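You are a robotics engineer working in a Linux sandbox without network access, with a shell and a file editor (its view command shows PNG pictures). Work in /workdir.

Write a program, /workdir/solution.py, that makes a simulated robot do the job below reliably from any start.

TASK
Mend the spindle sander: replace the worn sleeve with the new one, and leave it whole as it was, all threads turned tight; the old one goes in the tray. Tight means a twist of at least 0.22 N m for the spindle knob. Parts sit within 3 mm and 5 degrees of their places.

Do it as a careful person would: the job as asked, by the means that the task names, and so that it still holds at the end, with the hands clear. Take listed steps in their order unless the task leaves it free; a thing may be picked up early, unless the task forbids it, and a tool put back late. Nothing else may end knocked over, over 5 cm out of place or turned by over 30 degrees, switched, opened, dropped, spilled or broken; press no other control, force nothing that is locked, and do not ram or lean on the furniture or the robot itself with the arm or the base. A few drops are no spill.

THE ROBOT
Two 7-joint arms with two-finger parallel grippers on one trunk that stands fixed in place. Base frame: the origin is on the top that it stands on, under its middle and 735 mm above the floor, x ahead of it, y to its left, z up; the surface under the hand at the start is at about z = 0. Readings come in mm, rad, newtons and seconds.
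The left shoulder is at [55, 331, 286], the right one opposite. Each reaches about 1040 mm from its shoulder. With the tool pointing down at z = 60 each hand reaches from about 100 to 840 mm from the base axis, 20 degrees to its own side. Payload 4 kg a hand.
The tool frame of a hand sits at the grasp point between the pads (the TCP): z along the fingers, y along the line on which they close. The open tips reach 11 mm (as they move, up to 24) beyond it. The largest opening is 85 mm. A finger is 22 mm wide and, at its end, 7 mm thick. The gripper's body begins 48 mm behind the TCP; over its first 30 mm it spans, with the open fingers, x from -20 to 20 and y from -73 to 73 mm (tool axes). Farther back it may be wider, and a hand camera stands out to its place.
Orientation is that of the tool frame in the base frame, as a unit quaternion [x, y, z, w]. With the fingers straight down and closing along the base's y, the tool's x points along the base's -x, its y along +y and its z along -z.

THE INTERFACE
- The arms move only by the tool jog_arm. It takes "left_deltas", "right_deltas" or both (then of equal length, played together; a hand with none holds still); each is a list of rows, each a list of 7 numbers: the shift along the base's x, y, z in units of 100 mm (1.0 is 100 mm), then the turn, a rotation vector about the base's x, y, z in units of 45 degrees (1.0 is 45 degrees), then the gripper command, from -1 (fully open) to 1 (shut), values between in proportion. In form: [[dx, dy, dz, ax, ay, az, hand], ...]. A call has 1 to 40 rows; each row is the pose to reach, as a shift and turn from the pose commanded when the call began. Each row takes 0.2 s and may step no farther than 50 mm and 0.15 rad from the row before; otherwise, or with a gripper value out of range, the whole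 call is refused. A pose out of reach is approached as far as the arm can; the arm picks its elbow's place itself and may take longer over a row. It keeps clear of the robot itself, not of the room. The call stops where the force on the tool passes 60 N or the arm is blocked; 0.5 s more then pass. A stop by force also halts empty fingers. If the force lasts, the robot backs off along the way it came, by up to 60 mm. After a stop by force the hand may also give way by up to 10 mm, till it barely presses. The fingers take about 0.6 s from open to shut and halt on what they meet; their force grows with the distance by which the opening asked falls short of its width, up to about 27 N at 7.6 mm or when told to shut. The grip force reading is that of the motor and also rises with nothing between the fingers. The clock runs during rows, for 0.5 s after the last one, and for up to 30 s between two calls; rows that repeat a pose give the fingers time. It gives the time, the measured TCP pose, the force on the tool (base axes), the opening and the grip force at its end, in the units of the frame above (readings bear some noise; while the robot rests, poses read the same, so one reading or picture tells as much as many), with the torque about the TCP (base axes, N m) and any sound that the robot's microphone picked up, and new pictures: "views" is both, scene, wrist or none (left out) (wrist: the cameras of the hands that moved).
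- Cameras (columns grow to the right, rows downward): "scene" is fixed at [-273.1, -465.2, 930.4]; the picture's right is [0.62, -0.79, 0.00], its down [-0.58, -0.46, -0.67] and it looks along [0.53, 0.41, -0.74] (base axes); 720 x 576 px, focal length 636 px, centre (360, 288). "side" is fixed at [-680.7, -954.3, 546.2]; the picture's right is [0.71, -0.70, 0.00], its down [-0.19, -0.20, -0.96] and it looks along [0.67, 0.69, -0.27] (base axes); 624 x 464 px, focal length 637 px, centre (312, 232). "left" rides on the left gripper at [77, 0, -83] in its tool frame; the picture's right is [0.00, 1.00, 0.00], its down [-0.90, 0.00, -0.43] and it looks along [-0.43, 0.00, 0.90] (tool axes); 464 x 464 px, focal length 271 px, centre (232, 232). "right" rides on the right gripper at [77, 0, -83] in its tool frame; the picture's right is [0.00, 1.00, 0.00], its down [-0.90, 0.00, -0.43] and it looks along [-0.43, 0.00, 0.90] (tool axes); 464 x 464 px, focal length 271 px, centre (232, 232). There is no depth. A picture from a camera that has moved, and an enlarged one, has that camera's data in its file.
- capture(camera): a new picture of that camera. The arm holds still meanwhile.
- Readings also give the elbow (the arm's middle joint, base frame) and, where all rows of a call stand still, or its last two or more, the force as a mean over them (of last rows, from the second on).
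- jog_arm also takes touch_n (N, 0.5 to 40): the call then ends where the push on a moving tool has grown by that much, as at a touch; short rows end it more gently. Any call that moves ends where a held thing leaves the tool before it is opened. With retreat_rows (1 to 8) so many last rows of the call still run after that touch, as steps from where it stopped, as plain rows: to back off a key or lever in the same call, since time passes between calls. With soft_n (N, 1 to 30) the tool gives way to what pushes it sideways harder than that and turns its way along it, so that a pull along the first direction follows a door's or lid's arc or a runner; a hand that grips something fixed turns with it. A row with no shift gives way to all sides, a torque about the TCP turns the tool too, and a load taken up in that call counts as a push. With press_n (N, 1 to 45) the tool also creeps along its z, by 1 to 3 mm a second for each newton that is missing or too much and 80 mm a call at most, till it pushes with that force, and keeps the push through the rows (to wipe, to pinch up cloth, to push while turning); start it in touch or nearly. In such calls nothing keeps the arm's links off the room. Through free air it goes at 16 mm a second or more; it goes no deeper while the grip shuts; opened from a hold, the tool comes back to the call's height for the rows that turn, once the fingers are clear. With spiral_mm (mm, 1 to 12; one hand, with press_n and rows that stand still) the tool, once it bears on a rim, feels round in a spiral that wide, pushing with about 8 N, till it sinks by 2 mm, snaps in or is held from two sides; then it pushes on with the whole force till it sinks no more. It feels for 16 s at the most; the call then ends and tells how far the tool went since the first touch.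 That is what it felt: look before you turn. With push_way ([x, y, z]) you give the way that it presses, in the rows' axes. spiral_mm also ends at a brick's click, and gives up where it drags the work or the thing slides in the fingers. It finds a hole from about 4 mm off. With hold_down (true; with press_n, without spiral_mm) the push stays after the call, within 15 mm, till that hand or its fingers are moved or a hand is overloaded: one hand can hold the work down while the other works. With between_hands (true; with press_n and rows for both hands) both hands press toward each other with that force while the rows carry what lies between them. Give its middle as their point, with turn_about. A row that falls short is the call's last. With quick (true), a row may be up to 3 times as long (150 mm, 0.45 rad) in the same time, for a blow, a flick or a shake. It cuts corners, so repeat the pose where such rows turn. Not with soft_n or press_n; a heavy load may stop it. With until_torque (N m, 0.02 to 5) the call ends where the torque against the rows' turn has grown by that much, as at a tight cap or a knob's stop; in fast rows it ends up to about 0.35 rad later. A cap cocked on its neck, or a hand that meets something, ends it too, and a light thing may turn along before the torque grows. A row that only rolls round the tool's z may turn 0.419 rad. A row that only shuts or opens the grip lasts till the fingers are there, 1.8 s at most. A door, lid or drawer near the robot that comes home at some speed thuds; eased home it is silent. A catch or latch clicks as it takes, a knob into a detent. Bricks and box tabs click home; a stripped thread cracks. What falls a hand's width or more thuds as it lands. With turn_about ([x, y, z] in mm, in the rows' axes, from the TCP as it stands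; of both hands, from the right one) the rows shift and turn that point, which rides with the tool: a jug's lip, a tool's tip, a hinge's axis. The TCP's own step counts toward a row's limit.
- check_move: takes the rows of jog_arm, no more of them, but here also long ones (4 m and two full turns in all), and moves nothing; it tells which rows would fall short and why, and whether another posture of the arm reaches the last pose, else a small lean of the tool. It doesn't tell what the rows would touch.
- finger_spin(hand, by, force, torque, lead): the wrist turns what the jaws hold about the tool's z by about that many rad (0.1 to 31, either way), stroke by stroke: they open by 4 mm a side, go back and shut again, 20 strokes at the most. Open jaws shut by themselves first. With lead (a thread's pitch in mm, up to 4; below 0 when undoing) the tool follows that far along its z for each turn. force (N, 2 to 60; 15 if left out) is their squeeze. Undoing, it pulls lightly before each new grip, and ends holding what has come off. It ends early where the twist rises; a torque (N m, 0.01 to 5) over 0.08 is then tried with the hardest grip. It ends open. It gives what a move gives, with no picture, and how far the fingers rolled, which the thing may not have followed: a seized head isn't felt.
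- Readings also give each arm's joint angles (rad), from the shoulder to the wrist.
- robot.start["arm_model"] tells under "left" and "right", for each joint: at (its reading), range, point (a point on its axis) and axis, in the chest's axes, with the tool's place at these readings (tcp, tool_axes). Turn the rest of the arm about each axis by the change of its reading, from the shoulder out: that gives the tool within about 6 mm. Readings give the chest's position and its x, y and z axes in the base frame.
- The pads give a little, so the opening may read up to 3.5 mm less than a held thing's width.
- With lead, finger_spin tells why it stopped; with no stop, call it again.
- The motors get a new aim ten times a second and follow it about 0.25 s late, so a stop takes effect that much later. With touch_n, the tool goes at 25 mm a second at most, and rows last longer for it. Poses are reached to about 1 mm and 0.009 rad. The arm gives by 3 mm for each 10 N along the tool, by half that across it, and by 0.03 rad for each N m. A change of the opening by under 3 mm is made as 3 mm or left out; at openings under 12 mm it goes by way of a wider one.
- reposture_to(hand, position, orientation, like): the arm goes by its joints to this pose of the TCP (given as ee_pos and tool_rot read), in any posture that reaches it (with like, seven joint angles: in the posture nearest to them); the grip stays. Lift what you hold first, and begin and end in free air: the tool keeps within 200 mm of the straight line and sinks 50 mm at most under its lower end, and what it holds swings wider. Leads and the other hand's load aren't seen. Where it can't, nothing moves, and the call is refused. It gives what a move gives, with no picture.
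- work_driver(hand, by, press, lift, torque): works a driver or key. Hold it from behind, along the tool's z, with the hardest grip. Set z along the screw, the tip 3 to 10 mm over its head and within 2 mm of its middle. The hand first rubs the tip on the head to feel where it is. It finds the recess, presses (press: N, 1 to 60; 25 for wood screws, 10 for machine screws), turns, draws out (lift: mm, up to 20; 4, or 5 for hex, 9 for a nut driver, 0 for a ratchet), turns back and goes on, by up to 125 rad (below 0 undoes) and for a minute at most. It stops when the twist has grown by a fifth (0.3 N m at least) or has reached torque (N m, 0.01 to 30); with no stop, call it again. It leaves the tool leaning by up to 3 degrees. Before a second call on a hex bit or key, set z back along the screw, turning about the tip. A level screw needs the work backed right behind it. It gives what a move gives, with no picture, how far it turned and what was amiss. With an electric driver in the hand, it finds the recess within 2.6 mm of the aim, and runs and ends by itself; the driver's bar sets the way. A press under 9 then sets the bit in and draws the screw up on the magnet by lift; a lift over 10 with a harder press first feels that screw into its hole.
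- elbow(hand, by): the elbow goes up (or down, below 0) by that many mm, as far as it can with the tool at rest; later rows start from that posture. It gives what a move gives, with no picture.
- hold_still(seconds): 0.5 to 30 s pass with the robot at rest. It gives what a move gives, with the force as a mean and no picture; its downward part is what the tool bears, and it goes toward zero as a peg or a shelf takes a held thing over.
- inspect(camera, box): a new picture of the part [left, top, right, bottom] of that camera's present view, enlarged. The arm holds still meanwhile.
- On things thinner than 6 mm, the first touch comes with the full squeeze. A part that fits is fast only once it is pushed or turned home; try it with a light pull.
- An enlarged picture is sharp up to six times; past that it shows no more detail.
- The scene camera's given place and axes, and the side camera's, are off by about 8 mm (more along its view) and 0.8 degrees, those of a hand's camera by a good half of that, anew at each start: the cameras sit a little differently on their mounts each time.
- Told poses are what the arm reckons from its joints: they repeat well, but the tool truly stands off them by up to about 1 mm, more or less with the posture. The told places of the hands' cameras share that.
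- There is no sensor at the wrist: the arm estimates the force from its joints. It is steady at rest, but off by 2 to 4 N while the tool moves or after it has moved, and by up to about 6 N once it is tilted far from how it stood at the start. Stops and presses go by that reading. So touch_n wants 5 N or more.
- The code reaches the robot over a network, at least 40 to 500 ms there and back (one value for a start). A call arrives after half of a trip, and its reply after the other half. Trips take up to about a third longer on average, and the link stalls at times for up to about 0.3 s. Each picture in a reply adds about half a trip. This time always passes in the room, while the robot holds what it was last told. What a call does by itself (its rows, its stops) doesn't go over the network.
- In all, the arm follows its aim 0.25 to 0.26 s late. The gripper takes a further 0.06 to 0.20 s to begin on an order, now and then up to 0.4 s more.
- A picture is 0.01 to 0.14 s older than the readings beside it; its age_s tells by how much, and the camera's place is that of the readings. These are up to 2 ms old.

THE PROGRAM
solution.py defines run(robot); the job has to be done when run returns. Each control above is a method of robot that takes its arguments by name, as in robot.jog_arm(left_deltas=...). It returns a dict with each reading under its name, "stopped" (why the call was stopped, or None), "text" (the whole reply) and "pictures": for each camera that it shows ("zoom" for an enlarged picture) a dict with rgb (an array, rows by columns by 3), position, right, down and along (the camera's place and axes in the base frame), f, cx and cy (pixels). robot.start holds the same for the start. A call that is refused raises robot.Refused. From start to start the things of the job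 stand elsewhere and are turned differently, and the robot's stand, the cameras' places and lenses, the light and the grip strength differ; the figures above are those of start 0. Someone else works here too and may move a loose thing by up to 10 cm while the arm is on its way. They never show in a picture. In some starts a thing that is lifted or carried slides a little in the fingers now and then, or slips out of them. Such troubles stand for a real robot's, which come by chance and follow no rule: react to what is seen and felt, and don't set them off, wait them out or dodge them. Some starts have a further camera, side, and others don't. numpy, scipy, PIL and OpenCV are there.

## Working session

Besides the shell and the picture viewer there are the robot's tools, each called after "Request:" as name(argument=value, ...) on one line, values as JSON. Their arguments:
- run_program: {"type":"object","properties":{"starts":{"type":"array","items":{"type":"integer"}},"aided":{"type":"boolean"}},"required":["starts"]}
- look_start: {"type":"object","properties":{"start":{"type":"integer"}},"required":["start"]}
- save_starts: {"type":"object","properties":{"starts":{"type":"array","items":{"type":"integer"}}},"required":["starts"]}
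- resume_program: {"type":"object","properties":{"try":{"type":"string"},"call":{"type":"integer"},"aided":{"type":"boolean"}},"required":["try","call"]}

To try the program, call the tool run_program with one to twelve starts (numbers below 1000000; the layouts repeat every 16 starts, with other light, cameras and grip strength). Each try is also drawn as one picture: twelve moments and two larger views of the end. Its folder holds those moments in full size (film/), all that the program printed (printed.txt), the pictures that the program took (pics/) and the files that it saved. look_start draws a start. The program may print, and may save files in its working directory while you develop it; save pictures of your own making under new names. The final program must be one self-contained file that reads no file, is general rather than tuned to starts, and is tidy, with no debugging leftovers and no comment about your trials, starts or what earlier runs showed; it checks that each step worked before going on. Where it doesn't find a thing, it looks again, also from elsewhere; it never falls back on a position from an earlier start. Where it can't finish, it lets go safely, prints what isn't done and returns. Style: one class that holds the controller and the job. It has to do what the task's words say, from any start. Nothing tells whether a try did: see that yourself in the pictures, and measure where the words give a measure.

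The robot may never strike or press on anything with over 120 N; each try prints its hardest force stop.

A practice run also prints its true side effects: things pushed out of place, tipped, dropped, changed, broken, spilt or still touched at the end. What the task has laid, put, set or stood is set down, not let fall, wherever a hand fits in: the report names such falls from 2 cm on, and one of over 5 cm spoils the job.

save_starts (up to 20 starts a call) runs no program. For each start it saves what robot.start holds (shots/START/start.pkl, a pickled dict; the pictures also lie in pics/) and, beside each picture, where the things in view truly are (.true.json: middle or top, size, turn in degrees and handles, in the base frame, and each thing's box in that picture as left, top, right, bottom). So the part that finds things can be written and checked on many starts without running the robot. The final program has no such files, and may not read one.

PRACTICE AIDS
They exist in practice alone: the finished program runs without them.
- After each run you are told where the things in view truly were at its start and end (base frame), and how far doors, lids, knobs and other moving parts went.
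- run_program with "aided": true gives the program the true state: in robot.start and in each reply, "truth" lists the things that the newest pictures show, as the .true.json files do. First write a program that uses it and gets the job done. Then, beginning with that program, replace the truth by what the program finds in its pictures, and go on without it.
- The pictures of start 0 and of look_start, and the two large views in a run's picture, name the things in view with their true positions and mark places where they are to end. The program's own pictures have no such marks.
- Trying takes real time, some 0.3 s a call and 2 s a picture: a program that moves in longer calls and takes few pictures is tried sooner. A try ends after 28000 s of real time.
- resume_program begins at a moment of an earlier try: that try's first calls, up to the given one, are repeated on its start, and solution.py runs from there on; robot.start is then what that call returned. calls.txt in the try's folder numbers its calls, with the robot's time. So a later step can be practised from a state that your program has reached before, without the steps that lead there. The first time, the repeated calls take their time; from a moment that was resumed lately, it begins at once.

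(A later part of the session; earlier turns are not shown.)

```bash
cd /workdir; sed -n 420,800p solution.py
```

```text
        links[..., :3, 3:] = points - links[..., :3, :3] @ points
        chain = frame(self.robot.start["chest position"], axes=np.transpose(self.robot.start["chest axes"]))
        for joint in range(7):
            chain = links[:, joint] = chain @ links[:, joint]
        return (chain @ frame(model["tcp"], axes=np.transpose(model["tool_axes"])),
                (links[..., :3, :3] @ points + links[..., :3, 3:])[..., 0], (links[..., :3, :3] @ axes)[..., 0])

    def solve(self, goals, postures, hand="right", free=(1, 1, 0, 1, 1, 1, 1)):
        """Turns the free joints from the postures till the tool is at the goals. Returns the new postures and
        how far (rad) each keeps within the joints' ranges; that is negative, too, for a goal that isn't reached."""
        for _ in range(14):
            poses, points, axes = self.kinematics(postures, hand)
            miss = np.c_[(goals - poses)[:, :3, 3] / 1000, turn_between(poses, goals)]
            reached = np.abs(miss).max(1) < 0.001
            if reached.all():
                break
            slopes = np.dstack([np.cross(axes, poses[:, None, :3, 3] - points) / 1000, axes]) * np.reshape(free, (7, 1))
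            damped = slopes.transpose(0, 2, 1) @ slopes + 1e-4 * np.eye(6)
            step = (slopes @ np.linalg.solve(damped, miss[..., None]))[..., 0]
            postures = postures + step / np.maximum(2 * np.abs(step[:, :6]).max(1, keepdims=True), 1)
        low, high = np.transpose(self.robot.start["arm_model"][hand]["range"])
        postures = (postures + np.pi) % (2 * np.pi) - np.pi
        return postures, np.where(reached, (np.minimum(postures - low, high - postures) - JOINT_MARGIN).min(1), -1)

    def obstacles(self, hand="right", skip=()):
        """The solids in that hand's way: the rest of the robot, and the known things but those to skip."""
        other = "left" if hand == "right" else "right"
        points = self.kinematics([self.angles(other)], other)[1][0]
        solids = STAND + [rod(60, points[a], points[b]) for a, b in ((0, 1), (1, 3), (3, 5), (5, 6))]
        solids += placed(self.tool(other), [block(-60, 100, -75, 75, -170, 24)])
        for name, pose in self.place.items():
            if name not in skip:
                solids += placed(pose, THINGS[name]["solids"])
        return solids

    def hand_points(self, opening=None, load=True):
        """Points on an empty hand with that opening or, with none, on the right hand as it is."""
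        solids = hand_solids(opening or (self.span + 2 if self.held else self.opening))
        if self.held and load and not opening:
            solids += placed(self.in_hand, THINGS[self.held]["solids"])
        return skin(solids, 16)

    @staticmethod
    def arm_gaps(joints, solids):
        """For each set of joint points, the room between the arm's links and the solids."""
        links = [np.linspace(joints[:, a], joints[:, b], 8, axis=1) for a, b in ((2, 3), (3, 5), (5, 6))]
        return gaps(np.hstack(links), solids, ROOMY + LINK_RADIUS) - LINK_RADIUS

    def prospects(self, goals, stops, opening=None, skip=(), least=2.5):
        """For tool poses, each to be entered from a stop before it: a cost that grows as the room for hand and arm
        shrinks and is endless where there is none, and the best posture at the stop."""
        points, solids = self.hand_points(opening, load=False), self.obstacles(skip=skip) + self.unseen
        costs, postures, fit = np.full(len(goals), np.inf), np.tile(HOME, (len(goals), 1)), np.arange(len(goals))
        for rise, share in ((3, 0), (25, 0), (3, 0.35), (3, 0.7)):
            poses = goals[fit] + share * (stops[fit] - goals[fit])
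            fit = fit[gaps(mapped(poses, points) + rise * UP, solids) > least]
        fit = fit[gaps(mapped(stops[fit], self.hand_points(opening)), self.obstacles() + self.unseen) > 3]
        for swivel in (0, 0.4, -0.4, 0.8, -0.8):
            todo = fit[costs[fit] > 30 * abs(swivel)]
            if len(todo):
                there, slack = self.solve(goals[todo], np.tile(HOME + swivel * SWIVEL, (len(todo), 1)))
                before, slack_before = self.solve(stops[todo], there)
                room = np.minimum(*(self.arm_gaps(self.kinematics(angles)[1], solids) for angles in (there, before)))
                slack = np.minimum(slack, slack_before)
                cost = 30 * abs(swivel) + 100 * np.maximum(0.2 - slack, 0) + ROOMY - room + 3 * np.abs(there[:, 6])
                smooth = (np.abs(before - there).max(1) < 0.8) & (there[:, 5] > 0.3)
                better = (slack > 0) & (room > 5) & smooth & (cost < costs[todo])
                costs[todo[better]], postures[todo[better]] = cost[better], before[better]
        fit = costs < np.inf
        costs[fit] += sum(2 * (ROOMY - gaps(mapped(goals[fit], points) + rise * UP, solids)) for rise in (10, 20))
        return costs, postures

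    def route(self, goal, hand="right"):
        """The postures at the corners of a clear way to the goal's posture, or None. Two trees of ways grow from
        the two ends till they meet: first round things and ever higher over them, and then at random."""
        points, solids = self.hand_points(85 if hand == "left" else None), self.obstacles(hand) + self.unseen
        ends = np.array([self.solve(self.tool(hand)[None], self.angles(hand)[None], hand, np.ones(7))[0][0], goal])
        low, high = np.transpose(self.robot.start["arm_model"][hand]["range"]) + (JOINT_MARGIN, -JOINT_MARGIN)

        def room(postures):
            poses, joints, _ = self.kinematics(postures, hand)
            return np.minimum(gaps(mapped(poses, points), solids), self.arm_gaps(joints, solids))

        def advance(start, end):
            steps = np.linspace(start, end, int(np.abs(end - start) @ LEVERS / 25) + 2)
            needed = np.minimum((room_at_ends + np.abs(steps[:, None] - ends) @ LEVERS / 50).min(1), MARGIN)
            return steps[int(np.cumprod(room(steps[1:]) > needed[1:]).sum())]

        def grow(tree, target):
            branch = min(tree, key=lambda branch: np.abs(branch[-1] - target) @ LEVERS)
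            tree.append(branch + [advance(branch[-1], target)])
            return tree[-1][-1]

        def targets():
            poses, heights = self.kinematics(ends, hand)[0], (0, 15, 35, 60, 90, 130, 180)
            yield 0, goal
            for height, spread, side, roll in itertools.product(heights, (0, 30, 60), (0, 1), (0, 1)):
                shift = (*self.random.normal(0, spread, 2), poses[:, 2, 3].max() + height - poses[side, 2, 3])
                lifted, slack = self.solve(shifted(poses[side], shift)[None], ends[[side]], hand)
                if slack[0] > 0:
                    yield side, np.r_[lifted[0, :6], ends[roll, 6]]
            for count in range(300):
                near = trees[count % 2][self.random.integers(len(trees[count % 2]))][-1]
                yield count % 2, np.clip(near + self.random.normal(0, 0.08 * (1 + count % 5), 7), low, high)

        def straightened(corners):
            for last in range(len(corners) - 1, 0, -1):
                if last == 1 or np.array_equal(advance(corners[0], corners[last]), corners[last]):
                    return corners[:1] + straightened(corners[last:])
            return corners

        room_at_ends, trees = room(ends) - 1.5, [[[end]] for end in ends]
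        for side, target in targets():
            tip = grow(trees[side], target)
            if np.array_equal(grow(trees[1 - side], tip), tip):
                return straightened(trees[0][-1] + trees[1][-1][-2::-1])
        return None

    # ------------------------------------------------------------------ moving

    def check_grip(self):
        """Raises InterruptedError if the held thing has left the fingers."""
        if not self.held:
            return
        shut = self.reading["right_width"] < max(self.span / 2, self.opening + 1.5)
        if shut or "left the tool" in self.reading["text"]:
            name, self.held = self.held, None
            self.last_seen[name] = (self.tool() @ self.in_hand)[:3, 3]
            raise InterruptedError(f"the {name} left the fingers")

    def swing(self, path, hand="right"):
        """Takes the arm through the postures, in steps so short that it keeps to the straight way between them."""
        for start, end in itertools.pairwise(path):
            steps = np.linspace(start, end, int(np.abs(end - start)[:6].max() / 0.5) + 2)[1:]
            for posture, pose in zip(steps, self.kinematics(steps, hand)[0]):
                orientation = Rotation.from_matrix(pose[:3, :3]).as_quat()
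                self.reading = self.robot.reposture_to(hand=hand, position=pose[:3, 3].tolist(),
                                                       orientation=orientation.tolist(), like=posture.tolist())
                self.aim = self.tool()
                self.check_grip()
                if self.reading["stopped"] or np.linalg.norm((self.tool(hand) - pose)[:3, 3]) > 8:
                    raise InterruptedError("the arm was stopped on its way")

    def travel(self, options, opening=None, lead_in=lambda goal: np.zeros(3), **limits):
        """Goes for the best of the (cost, tool pose) options that the hand can reach and returns it, or None.
        lead_in gives the shift from that pose to the place before it at which the hand stops.
        Poses like those that were gone for earlier in this step of the job cost more, so that a new try differs."""
        if not options:
            return None
        costs, goals = (np.array(part) for part in zip(*options))
        stops = np.array([shifted(goal, lead_in(goal)) for goal in goals])
        extra, postures = self.prospects(goals, stops, opening, **limits)
        costs = costs + extra + 3 * np.abs(postures - self.angles()).max(1)
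        for _ in range(min(np.isfinite(costs).sum(), 4)):
            repeats = sum(np.exp(-np.sum(((goals - pose)[:, :3] / (0.8, 0.8, 0.8, 30)) ** 2, (1, 2)))
                          for pose in self.visited)
            best = np.argmin(costs + 50 * repeats)
            costs[best] = np.inf
            self.visited.append(goals[best])
            if opening and opening < self.opening:
                self.set_opening(opening)
            path = self.route(postures[best])
            try:
                self.swing(path or [])
            except self.robot.Refused:
                self.visited += [goals[best]] * 2
                continue
            if path:
                if opening and opening > self.opening:
                    self.set_opening(opening)
                return goals[best]
        return None

    def rows(self, path):
        """As many of the poses as one call can take, as its rows."""
        rows, last, before, grip = [], np.zeros(3), self.aim, max(1 - 2 * self.opening / 85, -1)
        for pose in path[:40]:
            turn = turn_between(self.aim, pose)
            other_way = turn * (1 - 2 * np.pi / max(np.linalg.norm(turn), 1e-6))
            if np.linalg.norm(other_way - last) < np.linalg.norm(turn - last):
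                turn = other_way
            if rows and np.linalg.norm(turn - last) > np.linalg.norm(turn_between(before, pose)) + 0.01:
                break
            rows.append(np.r_[(pose - self.aim)[:3, 3] / 100, turn / (np.pi / 4), grip].tolist())
            last, before = turn, pose
        return rows

    def play(self, path, bound=False, **options):
        """Moves the tool along the path and tells whether it was stopped. Bound is a hand that bears on something."""
        stopped = False
        while path and not stopped:
            rows = self.rows(path)
            self.reading = self.robot.jog_arm(right_deltas=rows, **options)
            stopped = bool(self.reading["stopped"]) or "out of reach" in self.reading["text"]
            self.aim = path[len(rows) - 1] if bound and not stopped else self.tool()
            path = path[len(rows):]
        self.check_grip()
        return stopped

    def set_opening(self, opening, bound=False):
        self.opening = opening
        self.play([self.aim] * 2, bound=bound)

    def nudge(self, goal):
        self.play(line(self.aim, goal) + [goal])

    def rise(self, height):
        self.play(line(self.aim, shifted(self.aim, UP * height)))

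    def withdraw(self, height):
        """Takes the hand up, straight or back along its fingers, as far as that way is clear."""
        points, solids, paths = self.hand_points(), self.obstacles(), []
        for way in (UP, -self.aim[:3, 2]):
            poses = np.array([self.aim] + line(self.aim, shifted(self.aim, way * height / max(way[2], 0.7))))
            room = gaps(mapped(poses, points), solids, MARGIN)
            slack = self.solve(poses, np.tile(self.angles(), (len(poses), 1)))[1]
            clear = (room > min(room[0] - 2, 2)) & (slack > -0.06)
            last = np.argmax((4 * room + poses[:, 2, 3])[:np.cumprod(clear[1:]).sum() + 1])
            paths.append(((4 * room[last] + poses[last, 2, 3]) // 10, list(poses[1:last + 1])))
        self.play(max(paths, key=lambda path: path[0])[1])

    def sink(self, goal, careful=(), way=UP, touch=TOUCH):
        """Feels its way in to the goal, slowly near the careful heights. Tells whether it touched."""
        left, path = (self.aim - goal)[:3, 3] @ way, []
        while left > 0:
            left = max(left - (2 if any(-5 < goal[2, 3] + left - mark < 9 for mark in careful) else 5), 0)
            path.append(shifted(goal, way * left))
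        return self.play(path or [goal], touch_n=touch)

    # ------------------------------------------------------------------ seeing

    def look(self):
        """A view from the hand's camera: a smoothed picture, its colours, the lens, and how the hand stood."""
        picture = self.robot.capture(camera="right")["pictures"]["right"]
        rgb = picture["rgb"].astype(np.float32) / 255
        red, green, blue = np.log(cv2.GaussianBlur(rgb, (0, 0), 1.0) + 0.016).transpose(2, 0, 1)
        return {"image": cv2.GaussianBlur(np.sqrt(rgb), (0, 0), 0.7),
                "colour": np.dstack([red - green, blue - green, green]),
                "f": picture["f"], "centre": np.array([picture["cx"], picture["cy"]]) - 0.5,
                "tool": self.tool(), "opening": self.reading["right_width"]}

    def prepared(self, name, view, skip=()):
        """The view, with how well each pixel has the thing's colour, the solids that may hide it, and the pixels
        that are off the tray's edges, which would pass for those of a worn sleeve."""
        solids, camera = hand_solids(view["opening"] - 1)[:7], view["tool"] @ self.mount
        if self.held not in (None, name):
            solids += placed(self.in_hand, THINGS[self.held]["solids"])
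        low, high = np.array(COLOURS[name], np.float32)
        likeness = 1 - (np.maximum(low - view["colour"], view["colour"] - high) / COLOUR_FRINGE).max(-1).clip(0, 1)
        unexplained = np.ones_like(likeness)
        if name in SITES and "tray" in self.place:
            rows = carried(self.place["tray"], THINGS["tray"]["edges"])
            dashes = project(view, camera, rows[:, :1] + rows[:, 1:2] * [[-3], [3]])
            cv2.polylines(unexplained, np.int32(dashes.round()), False, 0, 4)
        return {**view, "likeness": likeness, "unexplained": unexplained, "camera": camera,
                "screens": placed(view["tool"], solids) + self.obstacles(skip=[name, *skip])}

    @staticmethod
    def outline(thing, pose, view):
        """Those of the thing's edge samples that the view would show, and how many are turned its way."""
        rows, eye = thing["edges"], view["camera"][:3, 3]
        first, second = ((rows[:, 2:] * (local(pose, eye) - rows[:, :1])).sum(-1) > 0).T
        rows = rows[(first != second) | (first & ((rows[:, 2] * rows[:, 3]).sum(1) < 0.7))]
        rows = rows[~hidden(thing["solids"], rows[:, 0], local(pose, eye), -1.2)]
        points = mapped(pose, rows[:, 0])
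        shown = in_picture(view, project(view, view["camera"], points)) & ~hidden(view["screens"], points, eye)
        return rows[shown], len(rows)

    def slide(self, thing, pose, views, shifts, step):
        """The (score, pose) at the one of the shifts where the thing's outline lies best on edges of its colour."""
        scores, counts = np.zeros((2, len(shifts)))
        for view in views:
            rows, facing = self.outline(thing, pose, view)
            counts += 0.25 * facing
            if len(rows):
                rows = carried(pose, rows)
                span = max(2.0, 0.7 * step * view["f"] / np.linalg.norm(pose[:3, 3] - view["camera"][:3, 3]))
                across = trace(view, view["camera"], rows)[2] * span
                pixels = project(view, view["camera"], rows[:, 0] + shifts[:, None])
                inside, outside = (sample(view["image"], pixels + side * across) for side in (-1, 1))
                contrast = np.linalg.norm(outside - inside, axis=-1)
                inside, outside = (sample(view["likeness"], pixels + side * across) for side in (-1.3, 1.3))
                colour = inside - 0.5 * outside
                weight = sample(view["unexplained"], pixels)
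                scores += (weight * np.minimum(contrast / CLEAR_EDGE, 1) * (0.5 + 0.5 * colour.clip(0, 1))).sum(1)
                counts += 0.75 * weight.sum(1)
        return (scores / counts).max(), shifted(pose, shifts[np.argmax(scores / counts)])

    def align(self, thing, pose, views, spread, reaches, axes=np.eye(3)):
        """Fits the pose to the edges in the views. The spread tells how far it may be off: three shifts (mm) and
        three turns (degrees) in the given axes, and with six more the camera's mount as well.
        Returns the pose, the mount and the share of the outline that lies on edges."""
        free, pivot = np.flatnonzero(spread), mapped(pose, thing["edges"][:, 0].mean(0))
        weight, state = 1 / np.array(spread, float)[free] ** 2, np.zeros(len(free))

        def arranged(values):
            change = np.zeros(12)
            change[free] = values
            return (shifted(turned(pose, axes @ np.radians(change[3:6]), pivot), axes @ change[:3]),
                    self.mount @ frame(change[6:9], axes=rotation(np.radians(change[9:]))))

        def misses(values):
            now, mount = arranged(values)
            return np.concatenate([((project(view, view["tool"] @ mount, mapped(now, points)) - found) * across).sum(1)
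                                   for view, points, found, across in matches])

        for reach in reaches:
            (now, mount), matches, count = arranged(state), [], 0.0
            for view in views:
                view = {**view, "camera": view["tool"] @ mount}
                rows, facing = self.outline(thing, now, view)
                count += 0.85 * len(rows) + 0.15 * facing
                pixels, along, across = trace(view, view["camera"], carried(now, rows))
                found, clear = nearest_edges(view, pixels, along, across, reach)
                matches.append((view, rows[clear, 0], found[clear], across[clear]))
            for _ in range(3):
                miss = misses(state)
                slopes = np.array([(misses(state + nudge) - miss) / 1e-3 for nudge in 1e-3 * np.eye(len(free))])
                trust = slopes / (1 + (4 * miss / reach) ** 2)
                state = state - np.linalg.solve(trust @ slopes.T + np.diag(weight), trust @ miss + weight * state)
        return (*arranged(state), np.count_nonzero(np.abs(misses(state)) < 0.9) / count)

    def best_fit(self, name, views, seeds, reach, spread, axes=np.eye(3)):
        """Slides the seed poses along the first two of the free axes, and refines the best of all and the best
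        at each slant. Poses that run into other things don't count. Returns (score, pose)."""
        thing, fits, span = THINGS[name], [], np.linspace(-reach, reach, 13)
        shifts = lattice(span, span) @ axes.T[np.argsort(spread[:3])[1:]]
        tries = sorted((self.slide(thing, seed, views, shifts, reach / 6) for seed in seeds), key=lambda fit: -fit[0])
        slants = [round(tilt(pose) / 18) for _, pose in tries]
        chosen = [pose for rank, (_, pose) in enumerate(tries) if rank < 5 or slants[:rank].count(slants[rank]) < 2]
        solids = self.obstacles(skip=[name, "sander"])
        for pose in chosen + seeds[:1]:
            pose, _, share = self.align(thing, pose, views, spread, (3 + reach // 6, 4, 3, 2), axes)
            points = mapped(pose, thing["edges"][:, 0])
            sunk = spread[2] and name != self.held and np.quantile(self.support(points) - points[:, 2], 0.95) > 4
            if not sunk and gaps(points[None], solids)[0] > -12:
                fits.append((np.sqrt(share * self.slide(thing, pose, views, np.zeros((1, 3)), 0)[0]), pose))
        return max(fits, key=lambda fit: fit[0], default=(0.0, np.eye(4)))

    def patches(self, name, views, lift, count):
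        """The points, lift over the bench, at which edges of the thing's colour crowd most, and some round those."""
        xs, ys = np.arange(-120.0, 520, 6), np.arange(-560.0, 660, 6)
        points = lattice(xs, ys, [0])
        points[:, 2] = self.support(points) + lift
        total, seen = np.zeros(len(points)), np.zeros(len(points))
        for view in views:
            slope = sum(np.abs(cv2.Sobel(view["image"], -1, *order)).sum(-1) for order in ((1, 0), (0, 1))) / 8
            marks = cv2.GaussianBlur(view["likeness"] * np.minimum(slope / CLEAR_EDGE * 2, 1), (0, 0), 2)
            pixels = project(view, view["camera"], points)
            shown = in_picture(view, pixels)
            shown[shown] = ~hidden(view["screens"], points[shown], view["camera"][:3, 3], 2.0)
            total, seen = total + shown * sample(marks, pixels), seen + shown
        if "sander" in self.place:
            total *= distance(block(*BENCH, -500, 500), local(self.place["sander"], points)) < 0
        size = THINGS[name]["size"] / 6
        crowd = cv2.GaussianBlur((total / (seen + 0.5)).reshape(len(xs), -1), (0, 0), size / 3)
        peaks = np.flatnonzero((crowd == cv2.dilate(crowd, np.ones((int(size / 2) | 3,) * 2))) & (crowd > 0.005))
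        best = points[peaks[np.argsort(-crowd.ravel()[peaks])]]
        return np.vstack([best, *(point + np.c_[circle(2.5 * size, 6), np.zeros(6)] for point in best)])[:count]

    @staticmethod
    def rests(name, upright=False):
        """The ways the thing can lie with its middle over the origin, at every heading that looks different."""
        thing, poses = THINGS[name], []
        for spin, tip in RESTS.get(name, [(0, 0)])[:1 if upright else None]:
            lying = frame(axes=rotation((0, np.radians(tip), 0))) @ frame(yaw=spin)
            lying = shifted(lying, -footing(mapped(lying, thing["edges"][:, 0])))
            period = thing["period"] if tip % 180 == 0 else 360 if thing["period"] else 180
            poses += [frame(yaw=yaw) @ lying for yaw in np.arange(0, period or 1, min(20, 1300 / thing["size"]))]
        return poses

    def find(self, name, views, upright=False, guess=None):
        """Looks for the thing all over the views, on its seat, and round a guessed pose. Returns (score, pose)."""
        views, thing, rests = [self.prepared(name, view) for view in views], THINGS[name], self.rests(name, upright)
        lift = thing["height"] / 2 if upright else min(thing["height"] / 2, 30)
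        spots = self.patches(name, views, lift, int(np.clip(1100 / len(rests), 4, 30 - 20 * upright)))
        seeds = [shifted(rest, spot - UP * lift) for spot in spots for rest in rests]
        if guess is not None:
            points = mapped(guess, thing["edges"][:, 0])
            seeds = [guess] + [shifted(rest, footing(points)) for rest in rests] + seeds
        if "seat" in thing and not upright:
```

```bash
cd /workdir; for d in runs/050_*; do echo $d; cat $d/printed.txt; grep -n -i -E "finger_spin|left the tool|slip|thud" $d/calls.txt | cut -c1-260; done; head -5 runs/050_start3009/calls.txt | cut -c1-300
```

```text
runs/050_start3009
293:293 642.5 s finger_spin
294:294 654.6 s finger_spin
runs/050_start3010
316:316 722.3 s finger_spin
317:317 734.5 s finger_spin
runs/050_start3011
294:294 641.5 s finger_spin
295:295 653.3 s finger_spin
runs/050_start3012
293:293 605.4 s finger_spin
294:294 617.6 s finger_spin
1 2.1 s reposture_to
2 4.2 s reposture_to
3 6.3 s reposture_to
4 8.4 s reposture_to
5 10.5 s reposture_to
```

View /workdir/runs/050_start3010/film.png

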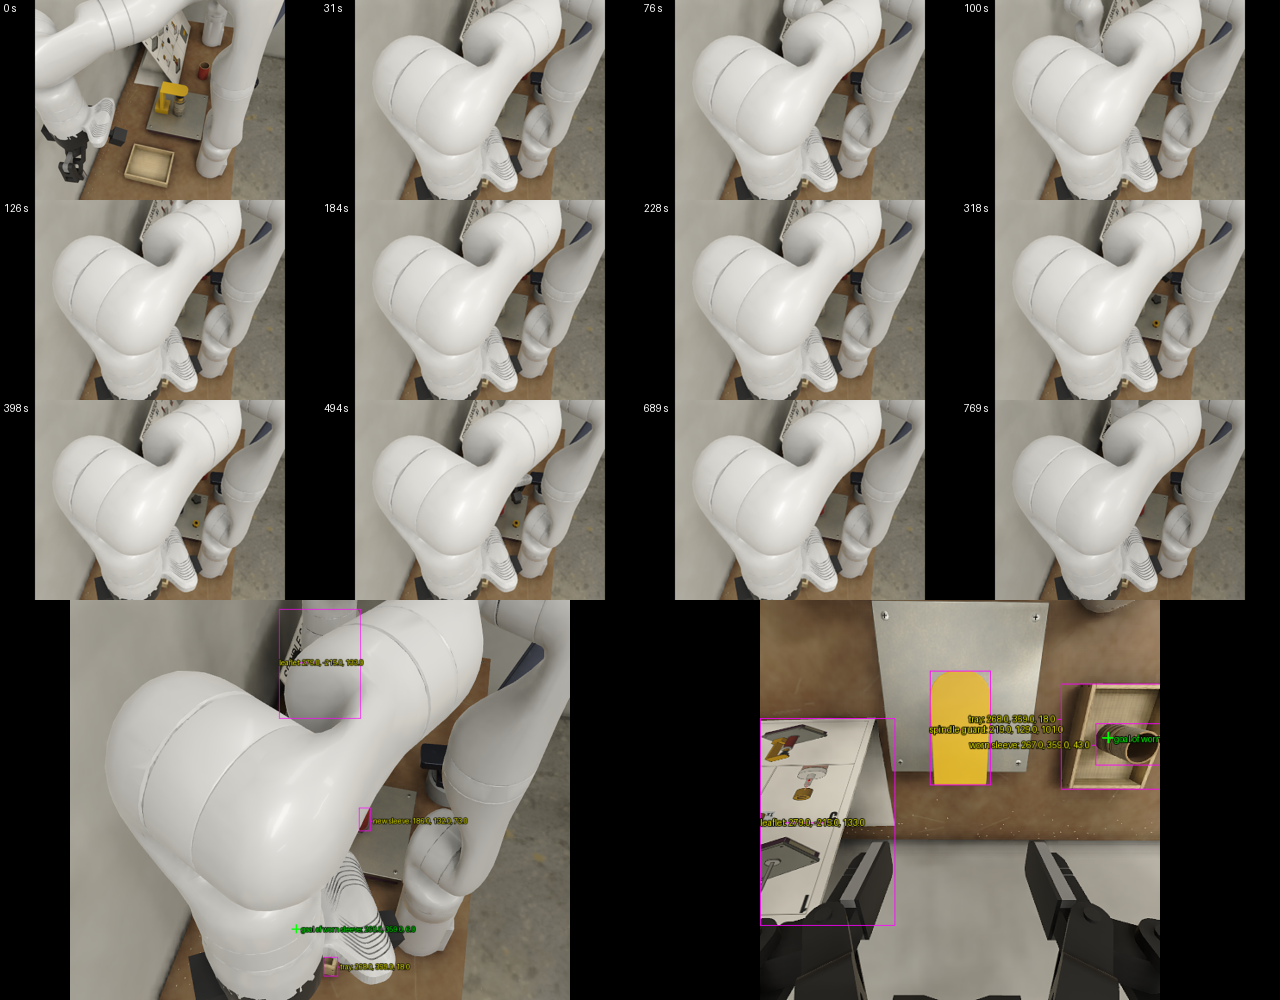

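```bash
cd /workdir; sed -n 800,1140p solution.py
```

```text
        if "seat" in thing and not upright:
            seeds += [self.seat(name) @ frame(UP * height, yaw) for height in (0, thing["entry"] - thing["seat"][2])
                      for yaw in range(0, 72 if name == "knob" else 1, 18)]
        spread = (9, 9, 0, 0, 0, 9 * bool(thing["period"] or not upright))
        return self.best_fit(name, views, seeds, 8 + 0.3 * thing["size"], spread)

    def view_from(self, options):
        """The view from the best of the (cost, tool pose) options that can be reached, as a list of one, or of none."""
        return [] if self.travel(options) is None else [self.look()]

    def viewpoints(self, point, clear, unlike=None):
        """The (cost, tool pose) of views of the point from more than clear over it; unlike is a pose to differ from."""
        solids, around, options = self.obstacles(), point + np.c_[circle(15, 6), np.full(6, 8)], []
        for yaw, height, back in lattice(range(0, 360, 30), (0, 50, 110, 180), (15, 70, -50)):
            pose = frame(point + UP * (clear + height), yaw, DOWN) @ frame((-back, 0, 0))
            if unlike is None or pose[:3, 0] @ unlike[:3, 0] < 0.55:
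                screened = hidden(solids, around, (pose @ self.mount)[:3, 3], 2.0).mean()
                options.append((height / 5 + abs(back - 15) / 5 + 25 * (back < 0) + 150 * screened, pose))
        return options

    def lookouts(self, stations):
        """The views from those of the stations round the sander that can be reached, one by one."""
        for point, yaw in stations:
            pose = self.place["sander"] @ frame(point, yaw, DOWN)
            yield from self.view_from([(higher, shifted(pose, UP * higher)) for higher in (0, 50)])

    def survey(self):
        """Finds the sander, measures how the camera sits on the hand, and finds the things around."""
        below = block(-1000, 1000, -1000, 1000, 0, THINGS["leaflet"]["height"])
        self.unseen = [below, block(self.tool("left")[0, 3] + 58, 1000, -1000, 1000, 0, 2000)]
        self.park_left()
        for point in FIRST_LOOKS:
            self.nudge(frame(point, 0, DOWN))
            views = [self.look()]
            score, guard = self.find("guard", views, upright=True)
            if score > SEEN:
                break
        else:
            raise RuntimeError("the sander is nowhere to be seen")
        self.place_sander(guard @ np.linalg.inv(GUARD_SEAT))
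        self.find_leaflet(views)
        self.unseen = [below] + placed(self.place["sander"] @ frame((-45, 0, 0)), [WALL])
        self.park_left()
        for view in self.lookouts(RING):
            views.append(view)
            prepared = [self.prepared("guard", view, ["sander", *self.fitted]) for view in views]
            sander, self.mount, share = self.align(WHOLE_SANDER, self.place["sander"], prepared, MOUNT_SPREAD,
                                                   reaches=(14, 10, 6, 3, 2))
            self.place_sander(sander)
        if len(views) < 3 or share < SEEN:
            raise RuntimeError("the sander can't be made out")
        self.find_leaflet(views)
        self.unseen = []
        for name in ("tray", "new sleeve"):
            score, pose = self.find(name, views, upright=True)
            if score > SEEN:
                self.place[name] = pose
        for name in ("tray", "new sleeve"):
            self.locate(name)

    def place_sander(self, pose):
        self.place["sander"] = pose
        self.place.update({name: self.seat(name) for name in self.fitted})

    def find_leaflet(self, views):
        """Looks for the leaflet to both sides of the sander, so that the arm can keep clear of it."""
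        spots = lattice(range(-60, 200, 80), range(-480, 481, 80), [0])
        seeds = [self.place["sander"] @ frame(spot) for spot in spots if abs(spot[1]) > 200]
        views = [self.prepared("leaflet", view) for view in views]
        score, pose = self.best_fit("leaflet", views, seeds, 44, (9, 9, 0, 0, 0, 3))
        if score > GLIMPSED:
            self.place["leaflet"] = pose

    def locate(self, name):
        """Where the thing is; if that isn't known, it is looked for: from here, where it was last, then all round."""
        def views():
            yield self.look()
            self.withdraw(max(OVERHEAD - self.aim[2, 3], 1))
            if name in self.last_seen:
                yield from self.view_from(self.viewpoints(self.last_seen[name] * (1, 1, 0), OVERHEAD))
            yield from self.lookouts(RING + WIDE_RING + RING)

        misleading = []
        for count, view in enumerate(views() if name not in self.place else ()):
            score, pose = self.find(name, [view], upright=name == "tray")
            promising = score > max(GLIMPSED - count / 100, HINTED)
            if promising and sum(np.linalg.norm((pose - other)[:3, 3]) < 25 for other in misleading) < 2:
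                if self.examine(name, pose, view):
                    break
                misleading.append(pose)
        if name not in self.place:
            raise RuntimeError(f"the {name} is nowhere to be seen")
        return self.place[name]

    def examine(self, name, pose, glimpse):
        """Looks closely, from two sides, at what may be the thing in the glimpse, and notes how it lies if it is."""
        thing, views = THINGS[name], []
        for _ in range(2):
            points = mapped(pose, thing["edges"][:, 0])
            clear = points[:, 2].max() - points[:, 2].mean() + 70 + thing["size"] / 3
            options = self.viewpoints(points.mean(0), clear, views[0]["tool"] if views else None)
            views += self.view_from(options) or [glimpse]
            score, pose = self.find(name, views, name == "tray", pose)
            if score < HINTED:
                return False
        if name != "tray" and score < PLAIN:
            leaning = self.find_leaning(name, views, pose)
            if leaning[0] > score + 0.06:
                score, pose = max(leaning, self.find_leaning(name, views, leaning[1]), key=lambda fit: fit[0])
        if score < SEEN:
            return False
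        if thing["period"] == 0 and tilt(pose) > 90:
            pose = pose @ frame(UP * thing["height"], axes=DOWN)
        if tilt(pose) < UPRIGHT:
            pose = frame(pose[:3, 3], heading(pose))
            if "seat" in thing and np.linalg.norm((pose - self.seat(name))[:2, 3]) < 5:
                pose[:2, 3] = self.seat(name)[:2, 3]
                self.fitted.add(name)
        self.place[name] = pose
        return True

    def find_leaning(self, name, views, pose):
        """Looks for the thing near the pose but tipped any way, as if it leans on something. Returns (score, pose)."""
        points, seeds = THINGS[name]["edges"][:, 0], [pose]
        for tip in np.vstack([circle(angle, 12) for angle in (0.25, 0.5, 0.8, 1.1)]):
            tipped = turned(pose, (*tip, 0), mapped(pose, points.mean(0)))
            outline = mapped(tipped, points)
            seeds.append(shifted(tipped, UP * (self.support(outline) - outline[:, 2]).max()))
        return self.best_fit(name, [self.prepared(name, view) for view in views], seeds, 15, (6, 6, 5, 9, 9, 9))

    def confirm(self, name, least=SEEN):
        """Looks whether the thing is where it is thought to be, and corrects that. Tells how far off it was (mm);
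        a thing that isn't there is endlessly far off, and one that something hides counts as in its place."""
        pose, view = self.place[name], self.prepared(name, self.look())
        shown, facing = self.outline(THINGS[name], pose, view)
        spread = (6, 6, 0, 0, 0, 9 * bool(THINGS[name]["period"] or tilt(pose) > 1))
        seeds = [pose @ frame(yaw=yaw) for yaw in range(0, 72 if name == "knob" else 1, 18)]
        score, seen = self.best_fit(name, [view], seeds, 9, spread)
        if score < least and len(shown) < 0.25 * facing:
            return 0.0
        if score < least:
            self.forget(name)
            return np.inf
        off = np.linalg.norm((seen - pose)[:3, 3])
        if name not in self.fitted or off > 3:
            self.place[name] = seen
        elif name == "knob":
            self.place[name] = frame(pose[:3, 3], heading(seen))
        return off

    def forget(self, name):
        if name in self.place:
            self.last_seen[name] = self.place.pop(name)[:3, 3]
        self.fitted.discard(name)

    def gauge(self):
        """Looks whether the held thing has slid in the fingers since the last look, and notes how it sits now."""
        name, tool, first = self.held, self.tool(), self.sighted is None
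        views, pose = [self.prepared(name, self.look())], tool @ (self.in_hand if first else self.sighted)
        spread = (4, 0.5, 4, 0, 4, 9 * (name == "knob"))
        kept = self.best_fit(name, views, [pose], 0, spread, tool[:3, :3])
        seeds = [turned(pose, tool[:3, 1] * np.radians(pitch), mapped(tool, 8 * UP)) for pitch in range(-24, 25, 6)]
        slid = self.best_fit(name, views, seeds, 12, spread, tool[:3, :3])
        score, seen = slid if slid[0] > kept[0] + 0.08 else kept
        middle = UP * THINGS[name]["height"] / 2
        shift, ray = mapped(seen, middle) - mapped(pose, middle), mapped(pose, middle) - views[0]["camera"][:3, 3]
        across = np.linalg.norm(np.cross(shift, ray)) / np.linalg.norm(ray)
        pitch = np.degrees(abs(turn_between(pose, seen) @ tool[:3, 1]))
        moved = max(across, pitch * min(THINGS[name]["size"], 100) / 130) > (2.5 if first else 1.0)
        if score > SEEN - 0.05 and (moved or first):
            self.sighted = np.linalg.inv(tool) @ seen
            if moved:
                self.in_hand = self.sighted @ np.linalg.inv(pose) @ tool @ self.in_hand

    # ------------------------------------------------------------------ taking

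    def seat(self, name):
        return self.place["sander"] @ frame(THINGS[name]["seat"])

    def grasps(self, name, pose):
        """The (cost, tool pose) of the usual ways to take a standing thing. On the worn sleeve the hand leans
        outward as far as it needs to for reaching the tray."""
        yaws = {"guard": [0], "knob": range(0, 360, 36)}.get(name, range(0, 360, 15))
        leans, site = (0, 15, -15, 28, -28) if "sleeve" in name else (0,), UP * THINGS[name]["grip"][0]
        options = [(abs(lean), pose @ frame(site, yaw, DOWN @ rotation((0, np.radians(lean), 0))))
                   for lean in leans for yaw in yaws]
        if name != "worn sleeve":
            return options
        outward = (self.locate("tray")[:3, 3] - SHOULDER) * (1, 1, 0)
        wanted = np.clip((np.linalg.norm(outward) - 500) / 310, 0, 0.48) * outward / np.linalg.norm(outward)
        return [(200 * np.linalg.norm(tool[:2, 2] - wanted[:2]), tool) for _, tool in options]

    def holds(self, name, pose):
        """The ways to take a thing that lies or is hard to get at, as (width, [(cost, tool pose), ...]) for each
        width between the pads. The cheapest are those that let the hand stand it up with the least lean."""
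        body = mapped(pose, skin(THINGS[name]["solids"], 8))
        level = 90 + np.degrees(np.arctan2(pose[2, 1], pose[2, 0]))
        around = np.arange(0, 180, 15) if abs(pose[2, 2]) > 0.96 else np.array([0, 22, -22])
        for width, across, sites in SITES[name]:
            lines = np.array([across] if across else [frame(yaw=yaw)[:3, 0] for yaw in level + around]) @ pose[:3, :3].T
            closings = [y for y in np.vstack([lines, -lines]) if abs(y[2]) < 0.5]
            shut, apart, options = skin(hand_solids(width)[:7], 6), hand_solids(width + PLAY), []
            for y, lean, site in itertools.product(closings, range(-54, 55, 9), mapped(pose, sites)):
                z = about(y, lean) @ (y * y[2] - UP) / np.sqrt(1 - y[2] ** 2)
                tool = frame(site, axes=np.c_[np.cross(y, z), y, z])
                depth = max((mapped(tool, shut)[:, 2].min() - self.support(site[None])[0] - 1.5) / z[2], 5)
                tool = shifted(tool, -depth * z)
                if depth < tip_reach(width) - 1 and gaps(local(tool, body)[None], apart, 5.0)[0] > 4:
                    cost = 0 if name == "worn sleeve" else self.awkwardness(name, pose, tool)
                    cost += abs(lean) / 4 + 60 * abs(y[2]) + depth / 2 + (site - pose[:3, 3]) @ z / 4
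                    options.append((cost, tool))
            yield width, options

    @staticmethod
    def awkwardness(name, pose, tool):
        """The cost of righting the thing, so held, at once or halfway: the hand's lean at the start or the end,
        and more if the camera comes under it."""
        back, costs = -tool[:3, 2], []
        up = pose[:3, 2] * (1 if THINGS[name]["period"] else np.copysign(1, back @ pose[:3, 2]))
        angle = np.degrees(np.arccos(np.clip(back @ up, -1, 1)))
        for slant in [ROCKS_BACK[name]] + [slant for slant in HALFWAY.get(name, ()) if slant < tilt(pose) - 20]:
            underfoot = tool[:3, :3] @ (98, 0, -76) @ about(np.cross(up, back), min(slant, angle)) @ up < -10
            lean = max(180 - tilt(tool), angle - slant + 8)
            costs.append(lean + 150 * (angle - slant > STEEPEST) + 60 * underfoot + 25 * bool(costs))
        return min(costs)

    def hover_over(self, name):
        """Brings the open hand before the thing; where room is short, with the fingers less open.
        Returns the grasp, the way back from it, and whether it is the usual one."""
        thing, pose = THINGS[name], self.locate(name)
        top = max(mapped(pose, thing["edges"][:, 0])[:, 2].max(), (SPINDLE_TOP - 5) * (name in self.fitted))
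        ways = [(True, thing["grip"][1], self.grasps(name, pose))] if tilt(pose) < UPRIGHT else []
        ways += [(False, *hold) for hold in self.holds(name, pose)] if name not in self.fitted else []
        for (play, least), (usual, width, options) in itertools.product(((PLAY, 2.5), (PLAY / 2, 0.5)), ways):
            def lead_in(grasp):
                return UP * (top + 50 - grasp[2, 3]) if usual else -60 * grasp[:3, 2]

            grasp = self.travel(options, width + play, lead_in, skip=[name], least=least)
            if grasp is not None:
                self.span = width
                return grasp, lead_in(grasp), usual
        if name not in self.fitted and not self.push_out(name):
            guard = self.place.get("guard") if name != "guard" else None
            if guard is not None and np.linalg.norm((guard - pose)[:2, 3]) < 180:
                self.move("guard", lambda _: self.set_aside("guard", [guard[:3, 3], pose[:3, 3]] * 2))
            self.forget(name)
        raise InterruptedError(f"the hand has no way to the {name}")

    def pushes(self, name):
        """The (cost, first tool pose, last tool pose) of the ways to push the thing toward the open."""
        body, solids = mapped(self.place[name], skin(THINGS[name]["solids"], 6)), self.obstacles(skip=[name])
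        middle, spots = body.mean(0), np.array([spot for _, spot in self.free_spots(name)]).reshape(-1, 3)
        low, leans = body[body[:, 2] < body[:, 2].min() + 30] - middle, (-36, -18, 0, 18, 36)
        for way in np.c_[circle(1, 24), np.zeros(24)]:
            room = gaps(body + 12 * UP + np.outer((0, PUSH / 2, PUSH), way)[:, None], solids, 12.0)
            lane = low[np.abs(low @ np.cross(UP, way)) < 12] @ way
            if len(lane) and room.min() > room[0] - 1.5:
                tips = middle + way * (lane.min() - 19)
                tips[2] = max(self.support(np.array([tips, middle]))) + 7
                cost = 3 * np.linalg.norm((spots - middle - PUSH * way)[:, :2], axis=1).min(initial=200)
                yaws = np.arange(0, 360, 90) + np.degrees(np.arctan2(way[1], way[0]))
                for yaw, x, y in lattice(yaws, leans, leans):
                    axes = rotation(np.radians((x, y, 0))) @ about(UP, yaw) @ DOWN
                    tool = frame(tips + UP * np.hypot(x, y) / 8 - axes[:, 2] * tip_reach(NARROW), axes=axes)
                    yield cost + np.hypot(x, y) / 2, tool, shifted(tool, way * (PUSH + 7))

    def push_out(self, name):
        """Pushes a thing that the fingers can't get round with their tips. Tells whether there was a way to."""
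        pushes = list(self.pushes(name))
        if not pushes:
            return False
        costs, starts, ends = (np.array(part) for part in zip(*pushes))
        costs += self.prospects(ends, ends @ frame(-90 * UP), NARROW, [name])[0]
        start = self.travel(list(zip(costs, starts)), NARROW, lambda tool: -60 * tool[:3, 2])
        if start is None:
            return False
        if not self.sink(start, way=-start[:3, 2]):
            self.play(line(self.aim, ends[np.abs(starts - start).sum((1, 2)).argmin()]), touch_n=FIRM[0])
        self.span = None
        self.forget(name)
        self.nudge(self.aim @ frame(-60 * UP))
        return True

    def reach_for(self, name):
        """Brings the open fingers round the thing. Tells whether that is its usual grasp."""
        for _ in range(6):
            grasp, way, usual = self.hover_over(name)
            before = self.place[name]
            if self.confirm(name) > 8:
                continue
            turn = (heading(self.place[name] @ np.linalg.inv(before)) + 18) % 36 - 18
            grasp = shifted(turned(grasp, UP * np.radians(turn), before[:3, 3]), (self.place[name] - before)[:3, 3])
            self.nudge(shifted(grasp, way))
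            if not self.sink(grasp, way=way / np.linalg.norm(way)) and self.confirm(name, GLIMPSED) < 4:
                return usual
            self.nudge(shifted(grasp, way))
        raise InterruptedError(f"the fingers didn't get round the {name}")

    def close_on(self, name):
        """Grips, and checks by the opening that the thing is between the pads."""
        self.set_opening(self.span - THINGS[name].get("squeeze", self.span), bound=True)
        if not max(self.span - 4, self.opening + 1.5) < self.reading["right_width"] < self.span + 4:
            self.set_opening(self.span + PLAY, bound=True)
            if name not in self.fitted:
                self.forget(name)
            raise InterruptedError(f"the fingers didn't close on the {name}")

    def pick_up(self, name):
        """Takes the thing as it stands or lies, and lifts it clear."""
        self.usual = self.reach_for(name)
        fitted = name in self.fitted
        if fitted and name == "knob":
            self.unscrew()
        else:
            self.close_on(name)
        pose = self.place.pop(name)
        if THINGS[name]["period"] == 0 and pose[:3, 2] @ self.aim[:3, 2] > 0:
            pose = pose @ frame(UP * THINGS[name]["height"], axes=DOWN)
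        self.held, self.in_hand, self.sighted = name, np.linalg.inv(self.tool()) @ pose, None
        self.in_hand[1, 3] -= mapped(self.in_hand, UP * THINGS[name]["height"] / 2)[1]
        self.fitted.discard(name)
        self.gauge()
        self.rise((PIN_TOP if name == "guard" else SPINDLE_TOP) + 15 - pose[2, 3] if fitted else 25)

    def take(self, name):
        """Takes the thing. One that lies or is hard to get at is first stood up in the open, if it is to be fitted."""
        for _ in range(7):
            if self.held != name:
                self.pick_up(name)
            if self.usual or name == "worn sleeve":
                return
            self.stand_up(name)
        raise RuntimeError(f"the {name} can't be stood up")

    # ------------------------------------------------------------------ putting

    def carry_over(self, options, hover):
        """Brings the held thing over the first of the (cost, pose) places that the hand can serve, and returns that."""
        self.gauge()
        grip = np.linalg.inv(self.in_hand)
        goal = self.travel([(cost, pose @ grip) for cost, pose in options], lead_in=lambda _: UP * hover)
```

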